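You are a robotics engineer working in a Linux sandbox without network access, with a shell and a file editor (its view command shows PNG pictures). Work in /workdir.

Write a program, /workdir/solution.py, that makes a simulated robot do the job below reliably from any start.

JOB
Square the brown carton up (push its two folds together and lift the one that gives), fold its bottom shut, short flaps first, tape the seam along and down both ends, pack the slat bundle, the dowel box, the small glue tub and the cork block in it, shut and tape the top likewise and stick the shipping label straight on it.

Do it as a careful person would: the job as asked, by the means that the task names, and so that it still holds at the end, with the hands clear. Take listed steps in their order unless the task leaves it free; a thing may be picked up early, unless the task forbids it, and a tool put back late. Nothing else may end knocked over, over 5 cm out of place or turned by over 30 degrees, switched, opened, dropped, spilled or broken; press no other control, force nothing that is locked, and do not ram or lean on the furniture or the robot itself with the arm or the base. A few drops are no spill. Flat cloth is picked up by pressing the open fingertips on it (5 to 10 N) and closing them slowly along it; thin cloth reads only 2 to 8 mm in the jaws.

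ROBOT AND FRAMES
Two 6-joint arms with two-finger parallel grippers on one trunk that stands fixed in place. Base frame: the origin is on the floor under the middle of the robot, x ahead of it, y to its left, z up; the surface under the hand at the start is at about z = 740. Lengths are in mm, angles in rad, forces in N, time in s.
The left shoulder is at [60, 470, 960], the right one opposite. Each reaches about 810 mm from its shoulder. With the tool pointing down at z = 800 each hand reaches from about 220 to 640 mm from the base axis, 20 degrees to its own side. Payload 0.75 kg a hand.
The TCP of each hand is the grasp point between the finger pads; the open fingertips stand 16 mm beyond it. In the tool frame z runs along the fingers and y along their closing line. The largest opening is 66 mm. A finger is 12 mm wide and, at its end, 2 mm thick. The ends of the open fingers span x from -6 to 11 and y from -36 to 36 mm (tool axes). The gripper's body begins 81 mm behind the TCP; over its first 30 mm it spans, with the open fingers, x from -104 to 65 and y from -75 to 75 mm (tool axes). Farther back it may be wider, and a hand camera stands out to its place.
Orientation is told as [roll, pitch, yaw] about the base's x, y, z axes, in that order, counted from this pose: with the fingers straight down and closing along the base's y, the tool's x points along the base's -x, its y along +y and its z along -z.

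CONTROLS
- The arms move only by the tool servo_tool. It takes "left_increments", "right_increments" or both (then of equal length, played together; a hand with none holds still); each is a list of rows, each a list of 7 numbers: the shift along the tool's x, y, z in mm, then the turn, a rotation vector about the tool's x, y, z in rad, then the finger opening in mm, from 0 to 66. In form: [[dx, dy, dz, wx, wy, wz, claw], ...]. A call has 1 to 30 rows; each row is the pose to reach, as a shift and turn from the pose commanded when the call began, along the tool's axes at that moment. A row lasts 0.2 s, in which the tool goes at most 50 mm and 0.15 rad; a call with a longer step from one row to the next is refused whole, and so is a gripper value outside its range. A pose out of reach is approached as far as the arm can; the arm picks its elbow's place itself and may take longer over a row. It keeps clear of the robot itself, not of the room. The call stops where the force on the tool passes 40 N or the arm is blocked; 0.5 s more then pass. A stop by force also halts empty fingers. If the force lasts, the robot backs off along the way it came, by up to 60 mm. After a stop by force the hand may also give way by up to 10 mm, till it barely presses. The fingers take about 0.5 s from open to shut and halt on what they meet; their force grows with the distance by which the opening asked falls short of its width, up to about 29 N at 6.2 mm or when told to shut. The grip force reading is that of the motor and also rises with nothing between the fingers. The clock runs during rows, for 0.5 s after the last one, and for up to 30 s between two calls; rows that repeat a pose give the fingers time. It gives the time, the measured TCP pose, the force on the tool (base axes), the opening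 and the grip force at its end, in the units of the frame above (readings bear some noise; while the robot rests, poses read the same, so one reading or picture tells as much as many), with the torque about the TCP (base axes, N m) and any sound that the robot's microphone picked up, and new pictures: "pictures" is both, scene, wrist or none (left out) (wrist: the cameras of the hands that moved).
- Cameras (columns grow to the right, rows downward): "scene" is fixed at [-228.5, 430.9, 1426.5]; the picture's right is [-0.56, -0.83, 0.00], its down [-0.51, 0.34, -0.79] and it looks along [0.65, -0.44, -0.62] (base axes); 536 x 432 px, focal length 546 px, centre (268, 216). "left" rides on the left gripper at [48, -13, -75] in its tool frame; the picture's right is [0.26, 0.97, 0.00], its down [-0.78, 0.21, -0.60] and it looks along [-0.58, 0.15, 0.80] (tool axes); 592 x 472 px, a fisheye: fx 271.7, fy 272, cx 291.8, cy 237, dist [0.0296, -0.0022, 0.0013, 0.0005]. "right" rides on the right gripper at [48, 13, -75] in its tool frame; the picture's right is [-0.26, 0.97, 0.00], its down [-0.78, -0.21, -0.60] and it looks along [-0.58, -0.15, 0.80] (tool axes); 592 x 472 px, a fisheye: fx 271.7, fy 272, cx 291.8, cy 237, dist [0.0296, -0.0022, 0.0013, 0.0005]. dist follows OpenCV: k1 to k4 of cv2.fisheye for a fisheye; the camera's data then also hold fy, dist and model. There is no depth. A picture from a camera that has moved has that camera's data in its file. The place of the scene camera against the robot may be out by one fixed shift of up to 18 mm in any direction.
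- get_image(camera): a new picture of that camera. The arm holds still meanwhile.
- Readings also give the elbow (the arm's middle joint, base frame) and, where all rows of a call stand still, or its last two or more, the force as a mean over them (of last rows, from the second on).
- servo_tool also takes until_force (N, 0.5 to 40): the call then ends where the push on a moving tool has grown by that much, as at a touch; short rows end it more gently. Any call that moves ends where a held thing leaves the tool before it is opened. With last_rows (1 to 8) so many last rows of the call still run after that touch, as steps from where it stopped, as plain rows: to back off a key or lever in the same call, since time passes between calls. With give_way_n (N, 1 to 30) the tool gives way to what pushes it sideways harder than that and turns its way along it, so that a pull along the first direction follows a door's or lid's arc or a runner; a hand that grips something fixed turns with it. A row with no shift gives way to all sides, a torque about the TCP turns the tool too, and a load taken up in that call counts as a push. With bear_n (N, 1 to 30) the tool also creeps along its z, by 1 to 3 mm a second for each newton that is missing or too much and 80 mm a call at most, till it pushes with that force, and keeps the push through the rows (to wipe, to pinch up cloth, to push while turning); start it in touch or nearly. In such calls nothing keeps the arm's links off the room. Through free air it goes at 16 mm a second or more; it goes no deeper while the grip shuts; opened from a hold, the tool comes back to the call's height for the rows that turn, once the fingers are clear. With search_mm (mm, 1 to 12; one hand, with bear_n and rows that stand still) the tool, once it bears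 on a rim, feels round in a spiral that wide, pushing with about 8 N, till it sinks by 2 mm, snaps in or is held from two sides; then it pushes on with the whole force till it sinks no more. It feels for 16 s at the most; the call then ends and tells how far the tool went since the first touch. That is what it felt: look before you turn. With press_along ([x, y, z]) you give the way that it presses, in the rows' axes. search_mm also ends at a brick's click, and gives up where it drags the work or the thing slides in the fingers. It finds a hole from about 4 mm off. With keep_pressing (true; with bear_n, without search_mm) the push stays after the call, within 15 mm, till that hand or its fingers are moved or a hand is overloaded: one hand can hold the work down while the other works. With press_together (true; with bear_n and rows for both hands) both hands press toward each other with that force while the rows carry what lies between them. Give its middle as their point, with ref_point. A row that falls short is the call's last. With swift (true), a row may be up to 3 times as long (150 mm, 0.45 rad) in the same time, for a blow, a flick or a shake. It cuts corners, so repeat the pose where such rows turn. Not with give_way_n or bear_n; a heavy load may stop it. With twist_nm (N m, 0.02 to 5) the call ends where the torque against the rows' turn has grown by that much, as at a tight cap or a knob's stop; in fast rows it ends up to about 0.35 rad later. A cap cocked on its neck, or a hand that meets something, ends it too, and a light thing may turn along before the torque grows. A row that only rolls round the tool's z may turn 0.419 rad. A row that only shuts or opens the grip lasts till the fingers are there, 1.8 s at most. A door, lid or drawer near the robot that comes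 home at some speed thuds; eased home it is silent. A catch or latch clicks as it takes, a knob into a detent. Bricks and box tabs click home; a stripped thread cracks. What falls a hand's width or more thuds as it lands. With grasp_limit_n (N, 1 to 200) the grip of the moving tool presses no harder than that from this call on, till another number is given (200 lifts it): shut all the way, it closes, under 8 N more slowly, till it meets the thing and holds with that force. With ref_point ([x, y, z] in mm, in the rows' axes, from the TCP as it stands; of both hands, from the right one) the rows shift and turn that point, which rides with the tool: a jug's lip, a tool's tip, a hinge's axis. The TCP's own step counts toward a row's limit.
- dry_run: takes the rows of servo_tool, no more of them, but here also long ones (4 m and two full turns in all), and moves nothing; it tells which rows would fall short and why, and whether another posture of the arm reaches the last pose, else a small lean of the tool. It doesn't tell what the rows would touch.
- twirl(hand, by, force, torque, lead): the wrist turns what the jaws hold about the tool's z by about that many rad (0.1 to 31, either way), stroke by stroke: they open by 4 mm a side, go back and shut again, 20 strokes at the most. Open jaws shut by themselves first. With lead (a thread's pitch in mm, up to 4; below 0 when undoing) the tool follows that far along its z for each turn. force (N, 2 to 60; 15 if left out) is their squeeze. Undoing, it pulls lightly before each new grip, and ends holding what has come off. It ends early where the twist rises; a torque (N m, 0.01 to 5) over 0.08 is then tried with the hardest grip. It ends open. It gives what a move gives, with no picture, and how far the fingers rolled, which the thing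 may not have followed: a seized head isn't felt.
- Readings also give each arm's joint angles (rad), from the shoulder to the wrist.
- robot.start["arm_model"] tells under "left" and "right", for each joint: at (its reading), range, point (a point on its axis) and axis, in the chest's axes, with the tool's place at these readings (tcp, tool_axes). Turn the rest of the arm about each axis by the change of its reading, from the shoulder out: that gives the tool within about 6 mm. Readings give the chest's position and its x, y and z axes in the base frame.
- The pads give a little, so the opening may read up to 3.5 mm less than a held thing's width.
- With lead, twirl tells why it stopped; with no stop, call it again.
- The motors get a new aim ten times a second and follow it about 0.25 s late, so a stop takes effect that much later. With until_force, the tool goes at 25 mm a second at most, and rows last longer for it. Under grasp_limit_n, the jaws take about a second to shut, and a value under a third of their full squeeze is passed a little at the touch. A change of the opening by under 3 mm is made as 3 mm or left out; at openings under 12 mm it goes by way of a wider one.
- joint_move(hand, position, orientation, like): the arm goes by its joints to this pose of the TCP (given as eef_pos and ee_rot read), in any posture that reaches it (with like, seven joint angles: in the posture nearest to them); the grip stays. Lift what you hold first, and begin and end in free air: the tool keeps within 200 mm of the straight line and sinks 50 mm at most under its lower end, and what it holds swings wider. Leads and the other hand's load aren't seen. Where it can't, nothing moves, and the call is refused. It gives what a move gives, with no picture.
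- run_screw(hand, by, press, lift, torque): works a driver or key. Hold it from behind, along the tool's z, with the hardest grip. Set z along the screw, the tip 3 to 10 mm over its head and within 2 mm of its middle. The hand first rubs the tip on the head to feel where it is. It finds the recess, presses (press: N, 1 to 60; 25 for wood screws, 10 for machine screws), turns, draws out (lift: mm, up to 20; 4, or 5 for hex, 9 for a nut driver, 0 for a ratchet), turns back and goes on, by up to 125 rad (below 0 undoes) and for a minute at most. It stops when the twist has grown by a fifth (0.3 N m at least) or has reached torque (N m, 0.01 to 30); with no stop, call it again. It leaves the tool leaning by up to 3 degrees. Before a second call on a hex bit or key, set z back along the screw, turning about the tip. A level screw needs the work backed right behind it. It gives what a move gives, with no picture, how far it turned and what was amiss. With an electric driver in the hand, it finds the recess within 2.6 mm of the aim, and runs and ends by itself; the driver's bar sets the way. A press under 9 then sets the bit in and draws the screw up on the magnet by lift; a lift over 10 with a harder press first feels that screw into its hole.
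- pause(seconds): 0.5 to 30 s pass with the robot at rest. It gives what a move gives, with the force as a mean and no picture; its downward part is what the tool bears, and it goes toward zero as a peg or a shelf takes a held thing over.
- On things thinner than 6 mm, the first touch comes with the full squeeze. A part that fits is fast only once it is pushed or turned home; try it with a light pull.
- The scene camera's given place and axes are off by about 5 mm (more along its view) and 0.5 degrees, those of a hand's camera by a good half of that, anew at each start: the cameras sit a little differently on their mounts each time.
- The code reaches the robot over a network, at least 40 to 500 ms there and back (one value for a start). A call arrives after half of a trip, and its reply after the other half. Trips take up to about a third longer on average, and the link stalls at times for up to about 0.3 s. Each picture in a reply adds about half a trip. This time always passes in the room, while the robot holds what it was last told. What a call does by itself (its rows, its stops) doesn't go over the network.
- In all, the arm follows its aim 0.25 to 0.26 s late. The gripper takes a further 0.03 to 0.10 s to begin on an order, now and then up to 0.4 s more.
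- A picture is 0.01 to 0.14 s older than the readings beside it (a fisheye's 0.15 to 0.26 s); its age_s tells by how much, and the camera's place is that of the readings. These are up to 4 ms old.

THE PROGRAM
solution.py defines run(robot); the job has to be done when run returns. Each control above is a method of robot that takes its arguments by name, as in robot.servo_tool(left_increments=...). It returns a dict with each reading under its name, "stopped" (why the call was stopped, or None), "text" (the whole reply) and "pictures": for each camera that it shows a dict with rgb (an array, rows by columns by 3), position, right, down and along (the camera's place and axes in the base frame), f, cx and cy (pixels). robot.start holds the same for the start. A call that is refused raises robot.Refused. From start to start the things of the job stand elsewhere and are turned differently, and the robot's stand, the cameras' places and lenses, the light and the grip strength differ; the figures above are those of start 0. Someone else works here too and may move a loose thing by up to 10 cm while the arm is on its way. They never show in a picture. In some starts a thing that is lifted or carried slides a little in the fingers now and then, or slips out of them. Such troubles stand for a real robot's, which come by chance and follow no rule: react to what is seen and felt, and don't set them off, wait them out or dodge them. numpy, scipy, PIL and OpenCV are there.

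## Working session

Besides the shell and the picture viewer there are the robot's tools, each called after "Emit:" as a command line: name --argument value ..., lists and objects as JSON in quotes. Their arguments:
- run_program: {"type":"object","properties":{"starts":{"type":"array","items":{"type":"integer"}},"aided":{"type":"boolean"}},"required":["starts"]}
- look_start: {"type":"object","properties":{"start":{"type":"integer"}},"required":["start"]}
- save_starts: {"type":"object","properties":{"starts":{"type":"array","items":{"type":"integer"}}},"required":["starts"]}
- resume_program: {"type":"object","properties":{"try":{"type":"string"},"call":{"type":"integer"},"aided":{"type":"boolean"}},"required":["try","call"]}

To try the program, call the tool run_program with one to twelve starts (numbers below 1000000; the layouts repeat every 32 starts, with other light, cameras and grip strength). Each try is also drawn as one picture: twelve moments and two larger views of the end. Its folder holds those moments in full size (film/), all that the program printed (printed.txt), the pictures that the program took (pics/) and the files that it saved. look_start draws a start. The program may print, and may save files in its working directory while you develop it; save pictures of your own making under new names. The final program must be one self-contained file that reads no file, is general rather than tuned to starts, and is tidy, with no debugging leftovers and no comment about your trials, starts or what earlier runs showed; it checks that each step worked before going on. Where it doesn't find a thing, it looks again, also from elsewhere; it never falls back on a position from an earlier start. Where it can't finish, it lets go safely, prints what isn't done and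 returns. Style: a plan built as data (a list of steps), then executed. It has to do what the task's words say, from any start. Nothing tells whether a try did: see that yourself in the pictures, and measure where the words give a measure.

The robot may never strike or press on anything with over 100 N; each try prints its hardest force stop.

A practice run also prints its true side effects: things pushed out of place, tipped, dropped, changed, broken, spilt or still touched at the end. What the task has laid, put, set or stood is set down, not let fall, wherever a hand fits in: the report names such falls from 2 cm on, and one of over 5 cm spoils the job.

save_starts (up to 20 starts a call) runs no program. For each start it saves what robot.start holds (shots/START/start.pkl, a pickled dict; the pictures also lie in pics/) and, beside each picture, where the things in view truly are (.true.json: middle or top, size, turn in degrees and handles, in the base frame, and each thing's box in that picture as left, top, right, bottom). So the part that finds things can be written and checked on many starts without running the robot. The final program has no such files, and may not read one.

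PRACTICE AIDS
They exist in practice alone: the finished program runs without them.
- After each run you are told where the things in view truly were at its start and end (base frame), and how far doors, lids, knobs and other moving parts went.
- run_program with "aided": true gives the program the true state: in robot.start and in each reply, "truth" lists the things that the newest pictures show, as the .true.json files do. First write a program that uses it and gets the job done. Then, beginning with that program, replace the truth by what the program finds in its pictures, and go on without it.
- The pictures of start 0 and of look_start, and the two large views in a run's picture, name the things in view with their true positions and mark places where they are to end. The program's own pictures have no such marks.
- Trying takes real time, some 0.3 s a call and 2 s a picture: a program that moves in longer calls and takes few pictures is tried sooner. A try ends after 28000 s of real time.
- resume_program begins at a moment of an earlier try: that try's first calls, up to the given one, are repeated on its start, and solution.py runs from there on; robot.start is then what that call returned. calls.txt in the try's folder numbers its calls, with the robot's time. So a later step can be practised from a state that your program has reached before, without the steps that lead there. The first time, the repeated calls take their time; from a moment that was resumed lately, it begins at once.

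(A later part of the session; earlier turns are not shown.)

```bash
cd /workdir && ls && ls src dev
```

```text
__pycache__
cal1.py
cal2.py
cal3.py
cal4.py
design.py
dev
dry.py
id1.py
mk.sh
mont.py
o.sh
o2.py
off.py
out.sh
pics
runs
shots
solution.py
src
start0
v
dev:
base.py
devtools.py
e1.py
e2.py
e3.py
kin.py
x0.py
x1.py
x1_square.py
x1_squeeze.py
x1_stand.py
x2.py
x3.py
x4.py
x4_long.py

src:
a_geom.py
b_robot.py
c_view.py
d_plan.py
e_things.py
```

```bash
cd /workdir && cat src/a_geom.py src/b_robot.py
```

```text
"""Squares up, tapes, packs, shuts and labels a carton with two arms.

Lengths are in mm and all poses are 4 x 4 matrices in the robot's base frame.
"""
import itertools

import cv2
import numpy as np
from scipy.optimize import least_squares

X, Y, Z = np.eye(3)
DOWN = np.diag([-1.0, 1.0, -1.0])


class Failure(Exception):
    """A step cannot be completed."""


# ---------------------------------------------------------------- geometry

def vec(*a):
    return np.array(a, float)


def norm(v):
    return np.linalg.norm(v, axis=-1)


def unit(v):
    v = np.asarray(v, float)
    return v / np.maximum(norm(v), 1e-12)[..., None]


def wrap(a, period=2 * np.pi):
    return (a + period / 2) % period - period / 2


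def cosd(a):
    return np.cos(np.radians(a))


def sind(a):
    return np.sin(np.radians(a))


def from_rotvec(w):
    return cv2.Rodrigues(np.asarray(w, float))[0]


def rotvec(R):
    return cv2.Rodrigues(np.ascontiguousarray(R[:3, :3]))[0].ravel()


def rot(axis, degrees):
    return from_rotvec(unit(axis) * np.radians(degrees))


def pose(p=(0, 0, 0), R=np.eye(3)):
    T = np.eye(4)
    T[:3, :3], T[:3, 3] = R, p
    return T


def shift(*p):
    return pose(np.hstack(p))


def turn(axis, degrees, about=(0, 0, 0)):
    R = rot(axis, degrees)
    return pose(about - R @ about, R)


def nudge(x):
    """A small motion: three shifts in mm and three turns in degrees."""
    return pose(x[:3], from_rotvec(np.radians(x[3:6])))


def inv(T):
    return pose(-T[:3, :3].T @ T[:3, 3], T[:3, :3].T)


def apply(T, P):
    return np.asarray(P, float) @ T[:3, :3].T + T[:3, 3]


def blend(A, B, t):
    w = rotvec(A[:3, :3].T @ B[:3, :3])
    return pose(A[:3, 3] + t * (B[:3, 3] - A[:3, 3]), A[:3, :3] @ from_rotvec(w * t))


def gap(A, B):
    """Distance and angle (degrees) between two poses."""
    return norm(A[:3, 3] - B[:3, 3]), np.degrees(norm(rotvec(inv(A) @ B)))


def axes(z, x=None, y=None):
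    """The rotation with this z axis whose x (or y) axis is nearest to the one given."""
    z = unit(z)
    y = unit(np.cross(z, x)) if y is None else unit(np.cross(z, np.cross(y, z)))
    return np.c_[np.cross(y, z), y, z]


def heading(v):
    return np.degrees(np.arctan2(v[1], v[0]))


def planar(x, y, yaw, z=0.0):
    return pose((x, y, z), rot(Z, yaw))


# ---------------------------------------------------------------- robot

TIP = 16.0


def tip_at(p, R):
    """The tool pose that puts the fingertips' midpoint at p."""
    return pose(p, R) @ shift(0, 0, -TIP)


class Arm:
    """Kinematics, calibration and the commanded and measured state of one arm."""

    JOINTS = [0, 1, 3, 4, 5, 6]
    SAG = vec(0.7, 0.15, 0.165, 0.7, 0.45, 3.0)  # degrees per N m
    FRICTION = vec(0.29, 0.15, 0.34, 0.11, 0.03, 0.22)  # degrees
    LOAD_FRICTION = vec(0, 0.075, 0.035, 0, 0.15, 0)  # degrees per N m

    def __init__(self, name, start):
        self.name, self.side = name, 1 if name == "left" else -1
        model = start["arm_model"][name]
        at, points, dirs, self.limits = (np.array(model[k], float)[self.JOINTS]
                                         for k in ("at", "point", "axis", "range"))
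        self.shoulder = points[1] + np.round(start["chest position"])
        upper = points[2] - points[1]
        self.upper, self.fore = norm(upper), norm(points[4] - points[2])
        self.hand = norm(model["tcp"] - points[4])
        self.crank = np.arctan2(upper @ np.cross(dirs[1], Z), upper[2]) - at[1]
        s = np.sign(dirs[0, 2])
        self.signs = vec(s, 1, 1, s, 1, s)
        self.offset = np.zeros(6)
        self.trim = np.zeros(6)
        self.read(start)
        self.mount = inv(self.reading) @ camera_pose(start["pictures"][name])
        self.mount_error = np.eye(4)
        self.load, self.cargo = (0.0, vec(0, 0, 0)), np.zeros((0, 4))
        self.opening = float(np.clip(self.width, 0, 66))
        self.resync()

    def read(self, reply):
        get = lambda key: np.array(reply[f"{self.name}_{key}"], float)
        roll, pitch, yaw = np.degrees(get("ee_rot"))
        self.reading = pose(get("eef_pos"), rot(Z, yaw) @ rot(Y, pitch) @ rot(X, roll) @ DOWN)
        self.joints = get("joint angles")[self.JOINTS]
        self.force, self.torque = get("contact_force"), get("ft_torque")
        self.width, self.squeeze = float(get("width")), float(get("gripper_force"))

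    def resync(self):
        """Takes the place where the arm is as the place where it is meant to be."""
        self.q, self.aim = self.joints + self.offset, self.now
        self.trim, self.drag, self.sent = np.zeros(6), np.zeros(6), self.q
        self.command, self.synced = self.reading, False
        self.push = np.zeros(3)

    def motor_pose(self, q):
        """The pose to ask for so that, sagging and dragging, the joints come to q."""
        T, points, dirs = self.chain(q)
        masses = ((1, 0.8, 0.3 * points[1] + 0.7 * points[2]), (2, 0.73, 0.37 * points[2] + 0.63 * points[4]),
                  (5, 0.7, apply(T, (-10, 0, -110))), (5, self.load[0], apply(T, self.load[1])))
        weight = np.zeros(6)
        for last, kg, centre in masses:
            lever = (centre - points)[:last + 1]
            weight[:last + 1] += 0.00981 * kg * (lever[:, 0] * dirs[:last + 1, 1] - lever[:, 1] * dirs[:last + 1, 0])
        weight -= 0.001 * (np.cross(apply(T, Z * TIP) - points, self.push) * dirs).sum(1)
        q = q + self.trim
        self.drag, self.sent = np.clip(self.drag + (q - self.sent) / 0.001, -1, 1), q
        friction = (self.FRICTION + self.LOAD_FRICTION * abs(weight)) * self.drag
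        return self.fk(q - self.offset + np.radians(friction - self.SAG * weight))

    def corrected(self, reading, joints, offset):
        return self.fk(joints + offset) @ inv(self.fk(joints)) @ reading

    @property
    def now(self):
        return self.corrected(self.reading, self.joints, self.offset)

    def chain(self, q):
        """The tool pose, a point on each joint's axis and these axes."""
        R, p, points, dirs = np.eye(3), self.shoulder, [], []
        links = (0 * Z, self.upper * vec(np.sin(self.crank), 0, np.cos(self.crank)),
                 0 * Z, self.fore * Z, 0 * Z, self.hand * Z)
        for angle, sign, about_z, link in zip(q * self.signs, self.signs, (1, 0, 0, 1, 0, 1), links):
            c, s = np.cos(angle), np.sin(angle)
            points.append(p)
            dirs.append(R[:, 1 + about_z] * sign)
            R = R @ (((c, -s, 0), (s, c, 0), (0, 0, 1)) if about_z else ((c, 0, s), (0, 1, 0), (-s, 0, c)))
            p = p + R @ link
        return pose(p, R), np.array(points), np.array(dirs)

    def fk(self, q):
        return self.chain(q)[0]

    def jacobian(self, q):
        T, points, dirs = self.chain(q)
        return T, np.r_[np.cross(dirs, T[:3, 3] - points).T, dirs.T]

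    def slack(self, q):
        """How far (rad) the nearest joint is from its limit."""
        return min((q - self.offset - self.limits[:, 0]).min(), (self.limits[:, 1] - q + self.offset).min())

    def postures(self, T):
        """All joint angles within the limits that reach this pose."""
        w = T[:3, 3] - T[:3, 2] * self.hand - self.shoulder
        c = (w @ w - self.upper ** 2 - self.fore ** 2) / (2 * self.upper * self.fore)
        if abs(c) > 1:
            return []
        bend, waist = np.arccos(c), np.arctan2(w[1], w[0])
        lean = np.arctan2(np.hypot(w[0], w[1]), w[2]) - np.arctan2(self.fore * np.sin(bend), self.upper + self.fore * c)
        M = (from_rotvec(Z * waist) @ from_rotvec(Y * (lean + bend))).T @ T[:3, :3]
        a, b, d = np.arctan2(M[1, 2], M[0, 2]), np.arccos(np.clip(M[2, 2], -1, 1)), np.arctan2(M[2, 1], -M[2, 0])
        found = [vec(waist, lean - self.crank, bend + self.crank, *wrist) * self.signs
                 for wrist in ((a, b, d), (wrap(a + np.pi), -b, wrap(d + np.pi)))]
        return [q for q in found if self.slack(q) > 0]

    def follow(self, T, q):
        """The joint angles for a pose close to that of q."""
        weights = vec(1, 1, 1, 200, 200, 200)
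        for _ in range(30):
            at, J = self.jacobian(q)
            miss = np.r_[T[:3, 3] - at[:3, 3], rotvec(T[:3, :3] @ at[:3, :3].T)] * weights
            if norm(miss) < 0.2:
                break
            J = J * weights[:, None]
            q = q + np.linalg.solve(J.T @ J + 30 * np.eye(6), J.T @ miss)
        if norm(miss) > 3 or self.slack(q) < 0:
            raise Failure(f"the {self.name} hand cannot reach {T[:3, 3].round()} {q.round(2)}")
        return q

    def line(self, q, T, steps):
        qs, start = [q], self.fk(q)
        for t in steps:
            qs.append(self.follow(blend(start, T, t), qs[-1]))
        return qs


class Robot:
    """Moves both arms to true poses and takes pictures whose cameras are placed truly."""

    def __init__(self, link):
        self.link = link
        self.left, self.right = Arm("left", link.start), Arm("right", link.start)
        self.arms = (self.left, self.right)
        self.scene_pose = camera_pose(link.start["pictures"]["scene"])

    def other(self, arm):
        return self.right if arm is self.left else self.left

    def call(self, control, **arguments):
        reply = getattr(self.link, control)(**arguments)
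        if "left_eef_pos" in reply:
            for arm in self.arms:
                arm.read(reply)
        return reply

    def look(self, arm=None):
        name = arm.name if arm else "scene"
        picture = self.call("get_image", camera=name)["pictures"][name]
        if arm is None:
            return View(picture, self.scene_pose)
        return View(picture, arm.corrected(camera_pose(picture), arm.joints, arm.offset) @ arm.mount_error, arm)

    def jump(self, arm, q):
        """Moves through free air by an absolute order, after which the commanded pose is known exactly."""
        arm.trim = np.zeros(6)
        T = arm.motor_pose(q)
        R = T[:3, :3] @ DOWN
        angles = vec(np.arctan2(R[2, 1], R[2, 2]), -np.arcsin(R[2, 0]), np.arctan2(R[1, 0], R[0, 0]))
        self.call("joint_move", hand=arm.name, position=T[:3, 3].tolist(), orientation=angles.tolist(),
                  like=np.insert(q, 2, 0).tolist())
        arm.command, arm.q, arm.aim, arm.synced = T, q, arm.fk(q), True

    def play(self, tracks, **options):
        """Runs rows of (joint angles, opening, push) for one or both arms."""
        count = max(len(rows) for rows in tracks.values())
        for first in range(0, count, 30):
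            arguments, ends = dict(options), {}
            for arm, rows in tracks.items():
                increments = arguments[arm.name + "_increments"] = []
                for q, opening, arm.push in (rows + rows[-1:] * (count - len(rows)))[first:first + 30]:
                    ends[arm] = (arm.motor_pose(q), q, opening)
                    step = inv(arm.command) @ ends[arm][0]
                    increments.append([*step[:3, 3].tolist(), *rotvec(step).tolist(), float(opening)])
            reply = self.call("servo_tool", **arguments)
            stopped = reply["stopped"] or ("out of reach" if "out of reach" in reply["text"] else None)
            for arm, (arm.command, arm.q, arm.opening) in ends.items():
                arm.aim = arm.fk(arm.q)
                if stopped:
                    arm.resync()
            if stopped:
                raise Failure(stopped)

    def move(self, paths, step=30.0, hold=0, **options):
        """Moves along straight lines through waypoints: a pose, an opening, a push (N) or a tuple of these."""
        tracks = {arm: [(arm.q, arm.opening, arm.push)] for arm in paths}
        for waypoints in zip(*paths.values()):
            legs, n = {}, 1
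            for arm, waypoint in zip(paths, waypoints):
                q, opening, push = tracks[arm][-1]
                goal = [opening, push, arm.fk(q)]
                for part in waypoint if isinstance(waypoint, tuple) else (waypoint,):
                    goal[np.ndim(part)] = part
                lengths = vec(*gap(arm.fk(q), goal[2]), norm(goal[1] - push)) / (step, min(6.0, step / 2), 3)
                legs[arm], n = goal, max(n, int(np.ceil(lengths.max() - 0.05)))
            while True:
                steps = np.arange(1, n + 1) / n
                qs = {arm: arm.line(tracks[arm][-1][0], goal[2], steps) for arm, goal in legs.items()}
                if n > 100 or max(abs(np.diff(q, axis=0)).max() for q in qs.values()) < 0.2:
                    break
                n *= 2
            for arm, (opening, push, _) in legs.items():
                before = tracks[arm][-1][2]
                tracks[arm] += [(q, opening, before + t * (push - before)) for q, t in zip(qs[arm][1:], steps)]
        return self.play({arm: rows[1:] + rows[-1:] * hold for arm, rows in tracks.items()}, **options)

    def go(self, arm, *waypoints, **options):
        return self.move({arm: waypoints}, **options)

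    def swing(self, routes, hold=0, step=34.0):
        """Moves by the joints through lists of joint angles."""
        tracks = {}
        for arm, route in routes.items():
            rows, q = [], arm.q
            for goal in route:
                samples = [arm.fk(q + (goal - q) * t) for t in np.linspace(0, 1, 11)]
                worst = np.max([gap(a, b) for a, b in zip(samples, samples[1:])], axis=0) * 10
                n = int(max(worst[0] / step, worst[1] / 6.0, abs(goal - q).max() / 0.14)) + 1
                rows += [(q + (goal - q) * i / n, arm.opening, arm.push) for i in range(1, n + 1)]
                q = goal
            tracks[arm] = rows + rows[-1:] * hold
        return self.play(tracks)

    def settle(self, *arms, within=1.5):
        """Trims the commands until the soft joints hold the tools where they are meant to be."""
        for _ in range(4):
            off = [arm for arm in arms if max(gap(arm.now, arm.aim) / vec(1, 0.7)) > within]
            if not off:
                break
            for arm in off:
                miss = arm.q - arm.follow(arm.now, arm.q)
                arm.trim = np.clip(arm.trim + miss, -0.06, 0.06)
            self.play({arm: [(arm.q, arm.opening, arm.push)] * 2 for arm in off})
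```

```bash
cd /workdir && cat src/c_view.py src/d_plan.py src/e_things.py
```

```text
# ---------------------------------------------------------------- cameras

def camera_pose(picture):
    R = np.c_[picture["right"], picture["down"], picture["along"]]
    return pose(picture["position"], from_rotvec(rotvec(R)))


class View:
    """A picture together with its camera's lens and pose."""

    def __init__(self, picture, T, arm=None):
        self.rgb, self.T, self.arm = np.asarray(picture["rgb"], np.uint8), T, arm
        self.focal = vec(picture["f"], picture.get("fy", picture["f"]))
        self.centre = vec(picture["cx"], picture["cy"]) - 0.5
        self.fisheye = np.r_[picture["dist"][::-1], 1] if picture.get("model") == "fisheye" else None
        if arm:
            self.reading, self.joints = camera_pose(picture), arm.joints

    @property
    def eye(self):
        return self.T[:3, 3]

    def project(self, P):
        q = (np.asarray(P, float) - self.eye) @ self.T[:3, :3]
        if self.fisheye is None:
            scale = 1 / np.maximum(q[..., 2], 1e-3)
        else:
            r = norm(q[..., :2]) + 1e-9
            angle = np.arctan2(r, q[..., 2])
            scale = angle * np.polyval(self.fisheye, angle ** 2) / r
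        return self.centre + self.focal * q[..., :2] * scale[..., None]

    def own_rays(self, uv):
        xy = (np.asarray(uv, float) - self.centre) / self.focal
        r = norm(xy)[..., None] + 1e-9
        angle = np.arctan(r)
        if self.fisheye is not None:
            for _ in range(8):
                angle = r / np.polyval(self.fisheye, angle ** 2)
        return np.concatenate([xy / r * np.sin(angle), np.cos(angle)], -1)

    def rays(self, uv):
        return self.own_rays(uv) @ self.T[:3, :3].T

    def on_plane(self, uv, z):
        v = self.rays(uv)
        return self.eye + v * ((z - self.eye[2]) / v[..., 2])[..., None]

    def features(self):
        """Rays (camera axes) and descriptors of corners away from the dark robot."""
        dark = (cv2.GaussianBlur(self.rgb, (0, 0), 1).max(2) < 70).astype(np.uint8)
        dark = cv2.dilate(cv2.morphologyEx(dark, cv2.MORPH_OPEN, np.ones((7, 7))), np.ones((13, 13)))
        sift = cv2.SIFT_create(nfeatures=900, contrastThreshold=0.015)
        spots, codes = sift.detectAndCompute(cv2.cvtColor(self.rgb, cv2.COLOR_RGB2GRAY), 1 - dark)
        fine = [i for i, spot in enumerate(spots) if spot.size < 9]
        if len(fine) < 2:
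            return np.eye(3), np.zeros((3, 128))
        uv = np.array([spots[i].pt for i in fine]) - 0.25
        return self.own_rays(uv), np.sqrt(codes[fine] / codes[fine].sum(1, keepdims=True))


def match_views(views):
    """Pairs of rays that see the same corner, with the numbers of their views."""
    features = [view.features() for view in views]
    pairs = []
    for i, (rays_i, codes_i) in enumerate(features):
        for j, (rays_j, codes_j) in enumerate(features[:i]):
            likeness = codes_i @ codes_j.T
            best = likeness.argmax(1)
            second, first = np.partition(likeness, -2, axis=1)[:, -2:].T
            mutual = likeness.argmax(0)[best] == np.arange(len(best))
            good = mutual & (1 - first < 0.5 * (1 - second)) & (first > 0.93)
            pairs += [(i, j, *a, *b) for a, b in zip(rays_i[good], rays_j[best[good]])]
    pairs = np.reshape(pairs, (-1, 8))
    return pairs[:, 0].astype(int), pairs[:, 1].astype(int), pairs[:, 2:5], pairs[:, 5:]


def calibrate(robot, views):
    """Finds joint offsets and camera mounts that make the views agree; gives the count of matches."""
    first, second, rays_a, rays_b = match_views(views)
    spread = np.r_[np.tile([1, 1, 1, 3, 2, 3, 2, 2, 4, 0.25, 0.25, 0.25], 2), 12, 12, 12, 0.5, 0.5, 0.5]

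    def place(view, x):
        if view.arm is None:
            return robot.scene_pose @ nudge(x[24:])
        y = x[:12] if view.arm is robot.left else x[12:24]
        return view.arm.corrected(view.reading, view.joints, np.radians(y[:6])) @ nudge(y[6:])

    def misses(x):
        T = np.array([place(view, x) for view in views])
        a = np.einsum("nij,nj->ni", T[first, :3, :3], rays_a)
        b = np.einsum("nij,nj->ni", T[second, :3, :3], rays_b)
        base = T[first, :3, 3] - T[second, :3, 3]
        na, nb = np.cross(base, a), np.cross(base, b)
        return 272 * (na * b).sum(1) / np.sqrt((na ** 2 + nb ** 2).sum(1) + 1)

    x = np.zeros(len(spread))
    for scale in (20, 10, 5, 3, 2, 1.2, 0.8, 0.6, 0.5, 0.5, 0.5, 0.5):
        miss = misses(x)
        J = np.array([misses(x + 0.01 * e) - miss for e in np.eye(len(x))]).T / 0.01
        JW = J.T / (scale ** 2 + miss ** 2) / 4
        x -= np.linalg.solve(JW @ J + np.diag(spread ** -2.0), JW @ miss + x / spread ** 2)
    agreed = abs(misses(x)) < 0.8
    for view, T in [(view, place(view, x)) for view in views]:
        view.T = T
    robot.scene_pose = robot.scene_pose @ nudge(x[24:])
    for arm, y in zip(robot.arms, (x[:12], x[12:24])):
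        arm.q = arm.q - arm.offset + np.radians(y[:6])
        arm.offset, arm.mount_error, arm.aim, arm.sent = np.radians(y[:6]), nudge(y[6:]), arm.fk(arm.q), arm.q
    seen = np.bincount(np.r_[first[agreed], second[agreed]], minlength=len(views))
    print("cal", x.round(2), seen, np.median(abs(miss)))  #dev
    return min(sum(n for n, view in zip(seen, views) if view.arm is arm) for arm in robot.arms)



# ---------------------------------------------------------------- planning

HOME = vec(0.15, -0.26, 2.0, 0, 1.2, 0.14)
TABLE = 740.0
PLATFORM = (shift(0, 0, 735), vec(370, 1400, 200))
TABLE_TOP = (shift(700, 0, TABLE - 50), vec(1050, 2400, 100))


class Solids:
    """A set of boxes, each given as the pose of its middle and its size."""

    def __init__(self, boxes):
        boxes = [PLATFORM, TABLE_TOP, *boxes]
        self.T = np.array([inv(T) for T, _ in boxes])
        self.half = np.array([size for _, size in boxes])[:, None] / 2

    def distance(self, balls):
        out = abs(balls[:, :3] @ self.T[:, :3, :3].transpose(0, 2, 1) + self.T[:, None, :3, 3]) - self.half
        return (norm(np.maximum(out, 0)) + np.minimum(out.max(2), 0) - balls[:, 3]).min()


def ball_distance(a, b):
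    return (norm(a[:, None, :3] - b[:, :3]) - a[:, None, 3] - b[:, 3]).min()


HAND_BALLS = np.array([(x, y, z, 12) for x, z in ((-15, -93), (15, -93), (-20, -112), (20, -112))
                       for y in (-64, -42, -20, 0, 20, 42, 64)]
                      + [(x, y, z, 21) for x, z in ((-77, -112), (-92, -117)) for y in (-7, 7)]
                      + [(-48, 0, -126, 20), (52, 9, -78, 15), (52, -9, -78, 15), (40, 0, -96, 18)]
                      + [(0, 0, z, 34) for z in (-125, -160, -200)], float)
FINGER_BALLS = np.array([(x * (5 + 0.13 * d), y * (1 + 0.185 * d), TIP - d, 1 + 0.185 * min(d, 70))
                         for d in (3, 9, 17, 27, 40, 56, 78) for x in (-1, 1) for y in (-1, 1)])


def arm_balls(arm, q, opening):
    """Balls that fill the arm: first those of the fingers, then those of all the rest."""
    T, points, _ = arm.chain(q)
    balls = np.r_[FINGER_BALLS + np.outer(np.sign(FINGER_BALLS[:, 1]), (0, opening / 2, 0, 0)), HAND_BALLS]
    balls[:, :3] = apply(T, balls[:, :3])
    links = np.r_[np.linspace(points[4], points[2], 8)[1:], np.linspace(points[2], points[1], 6)[1:4]]
    return np.r_[balls, np.c_[links, [34] * 5 + [42] * 5]]


def ease(arm, q):
    """How far a posture is from joint limits and singularities, on the scale of a clearance in mm."""
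    return min(120 * arm.slack(q) - 4, 60 * abs(q[4]) - 8, 50 * q[2] - 8)


def continued(arm, q, T, depth=3):
    """The posture that a straight move from q to the pose ends in, if there is one."""
    ends = [end for end in arm.postures(T) if end[4] * q[4] > 0 and ease(arm, end) > 0]
    if not ends or abs(ends[0] - q).max() < 0.7:
        return ends[0] if ends else None
    halfway = continued(arm, q, blend(arm.fk(q), T, 0.5), depth - 1) if depth else None
    return None if halfway is None else continued(arm, halfway, T, depth - 1)


def rate(arm, path, opening, scenes):
    """The best margin with which the arm can follow these poses, and its postures on the way."""
    best = (-np.inf, None)
    for q in arm.postures(path[0]):
        qs = [q]
        while len(qs) < len(path) and qs[-1] is not None:
            qs.append(continued(arm, qs[-1], path[len(qs)]))
        if qs[-1] is not None:
            margins = [(ease(arm, q), scene.distance(arm_balls(arm, q, opening)[len(FINGER_BALLS):]))
                       for q, scene in zip(qs, scenes)]
            best = max(best, (np.min(margins) + 0.02 * np.min(margins, 0).sum(), qs), key=lambda b: b[0])
    return best


def choose(options, scenes, enough=20.0):
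    """Picks a path for each arm from {arm: (opening, paths)}; earlier paths win if their margin is enough.

    Gives the margin and {arm: (number of the path, postures)}.
    """
    ranked = []
    for arm, (opening, paths) in options.items():
        rated = [(*rate(arm, path, opening, scenes), i) for i, path in enumerate(paths)]
        rated = [(min(m, enough) - 2 * i / len(paths), i, qs) for m, qs, i in rated if qs]
        ranked.append([(m, i, qs, [arm_balls(arm, q, opening) for q in qs])
                       for m, i, qs in sorted(rated, key=lambda r: -r[0])[:40 if len(options) > 1 else 1]])
    best = (-np.inf, None)
    for combination in sorted(itertools.product(*ranked), key=lambda c: sorted(-r[0] for r in c)[::-1]):
        margin = min(r[0] for r in combination)
        if margin <= best[0]:
            break
        if len(combination) > 1:
            margin = min(margin, min(map(ball_distance, combination[0][3], combination[1][3])) - 8)
        if margin > best[0]:
            best = (margin, {arm: r[1:3] for arm, r in zip(options, combination)})
    return best


def route(robot, arm, goal, scene):
    """Postures by way of which the arm and its cargo get to the goal without touching anything."""
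    other = robot.other(arm)
    others = np.r_[arm_balls(other, other.q, other.width), cargo_balls(other, other.q)]

    def clearance(q):
        balls = np.r_[arm_balls(arm, q, arm.width), cargo_balls(arm, q)]
        return min(scene.distance(balls), ball_distance(balls, others) - 8)

    ends = [(q, clearance(q) - 1) for q in (arm.q, goal)]

    def free(a, b):
        steps = np.linspace(a, b, int(abs(b - a).max() / 0.04) + 2)
        return all(clearance(q) > min(20, *(c + 15 * abs(q - end).max() for end, c in ends))
                   for q in (*steps[3::6], *steps))

    def length(via):
        return abs(np.diff([arm.q, *via, goal], axis=0) * (2, 2, 2, 1, 1, 0.5)).max(1).sum()

    if free(arm.q, goal):
        return [goal]
    dice = np.random.default_rng(0)
    detours = [[np.clip(arm.q + (goal - arm.q) * t + size * dice.normal((0, -0.3, -0.1, 0, 0, 0), 0.3),
                        arm.limits[:, 0] + 0.2, arm.limits[:, 1] - 0.2) for t in ts]
               for size in dice.uniform(0.2, 1.8, 250) for ts in ([dice.uniform(size=6)], [0, 1])]
    for via in sorted(detours, key=length):
        if all(map(free, [arm.q, *via], [*via, goal])):
            return [*via, goal]
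    return None


def cargo_balls(arm, q):
    return np.c_[apply(arm.fk(q), arm.cargo[:, :3]), arm.cargo[:, 3]]


def travel(robot, arm, goal, scene):
    """Takes the arm through free air to a posture; wrist flips are left to the joint control."""
    legs = route(robot, arm, goal, scene)
    if legs is None:
        raise Failure(f"the {arm.name} arm finds no free way")
    for q in legs:
        if not arm.synced:
            robot.jump(arm, arm.q)
        steps = np.linspace(arm.q, q, 40)
        straight = np.flatnonzero(abs(steps[:, 4]) < 0.3)
        if len(straight):
            if straight[0]:
                robot.swing({arm: [steps[straight[0]]]})
            robot.jump(arm, steps[straight[-1]])
        robot.swing({arm: [q]})



# ---------------------------------------------------------------- things

LENGTH, WIDTH, HEIGHT, FLAP, BOARD = 220.0, 150.0, 91.0, 75.0, 3.5


class Carton:
    """The carton's middle (x along its length, z toward the end being worked on) and the angles of its creases."""

    def __init__(self, T, corner=2.0, flaps=np.zeros(8)):
        self.T, self.corner, self.flaps = T, corner, np.array(flaps, float)

    def changed(self, **state):
        return Carton(**{**vars(self), **state})

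    def folded(self, short, long):
        return self.changed(flaps=np.r_[long, short, long, short, self.flaps[4:]])

    def turned_over(self):
        """The same carton, told from its other end."""
        return Carton(self.T @ turn(X, 180), 180 - self.corner, self.flaps[[6, 5, 4, 7, 2, 1, 0, 3]])

    def walls(self):
        """For each wall the middle of its inner face, with y pointing outward, and its length."""
        along, across = LENGTH / 2 * X, WIDTH / 2 * vec(cosd(self.corner), sind(self.corner), 0)
        corners = [along + across, along - across, -along - across, -along + across]
        return [(self.T @ pose((a + b) / 2, axes(Z, x=b - a)), norm(b - a))
                for a, b in zip(np.roll(corners, 1, 0), corners)]

    def boxes(self):
        """The four walls, the four upper flaps and the four lower flaps."""
        walls, flaps = [], ([], [])
        for i, (T, length) in enumerate(self.walls()):
            middle, height = T @ shift(0, BOARD / 2, 0), HEIGHT - 2 * BOARD * (i % 2)
            walls.append((middle, vec(length, BOARD, height)))
            for end, up in enumerate((1, -1)):
                hinge = middle @ pose(Z * up * height / 2, rot(X, up * self.flaps[4 * end + i]))
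                flaps[end].append((hinge @ shift(0, 0, up * FLAP / 2), vec(length - 6, BOARD, FLAP)))
        return walls + flaps[0] + flaps[1]
```

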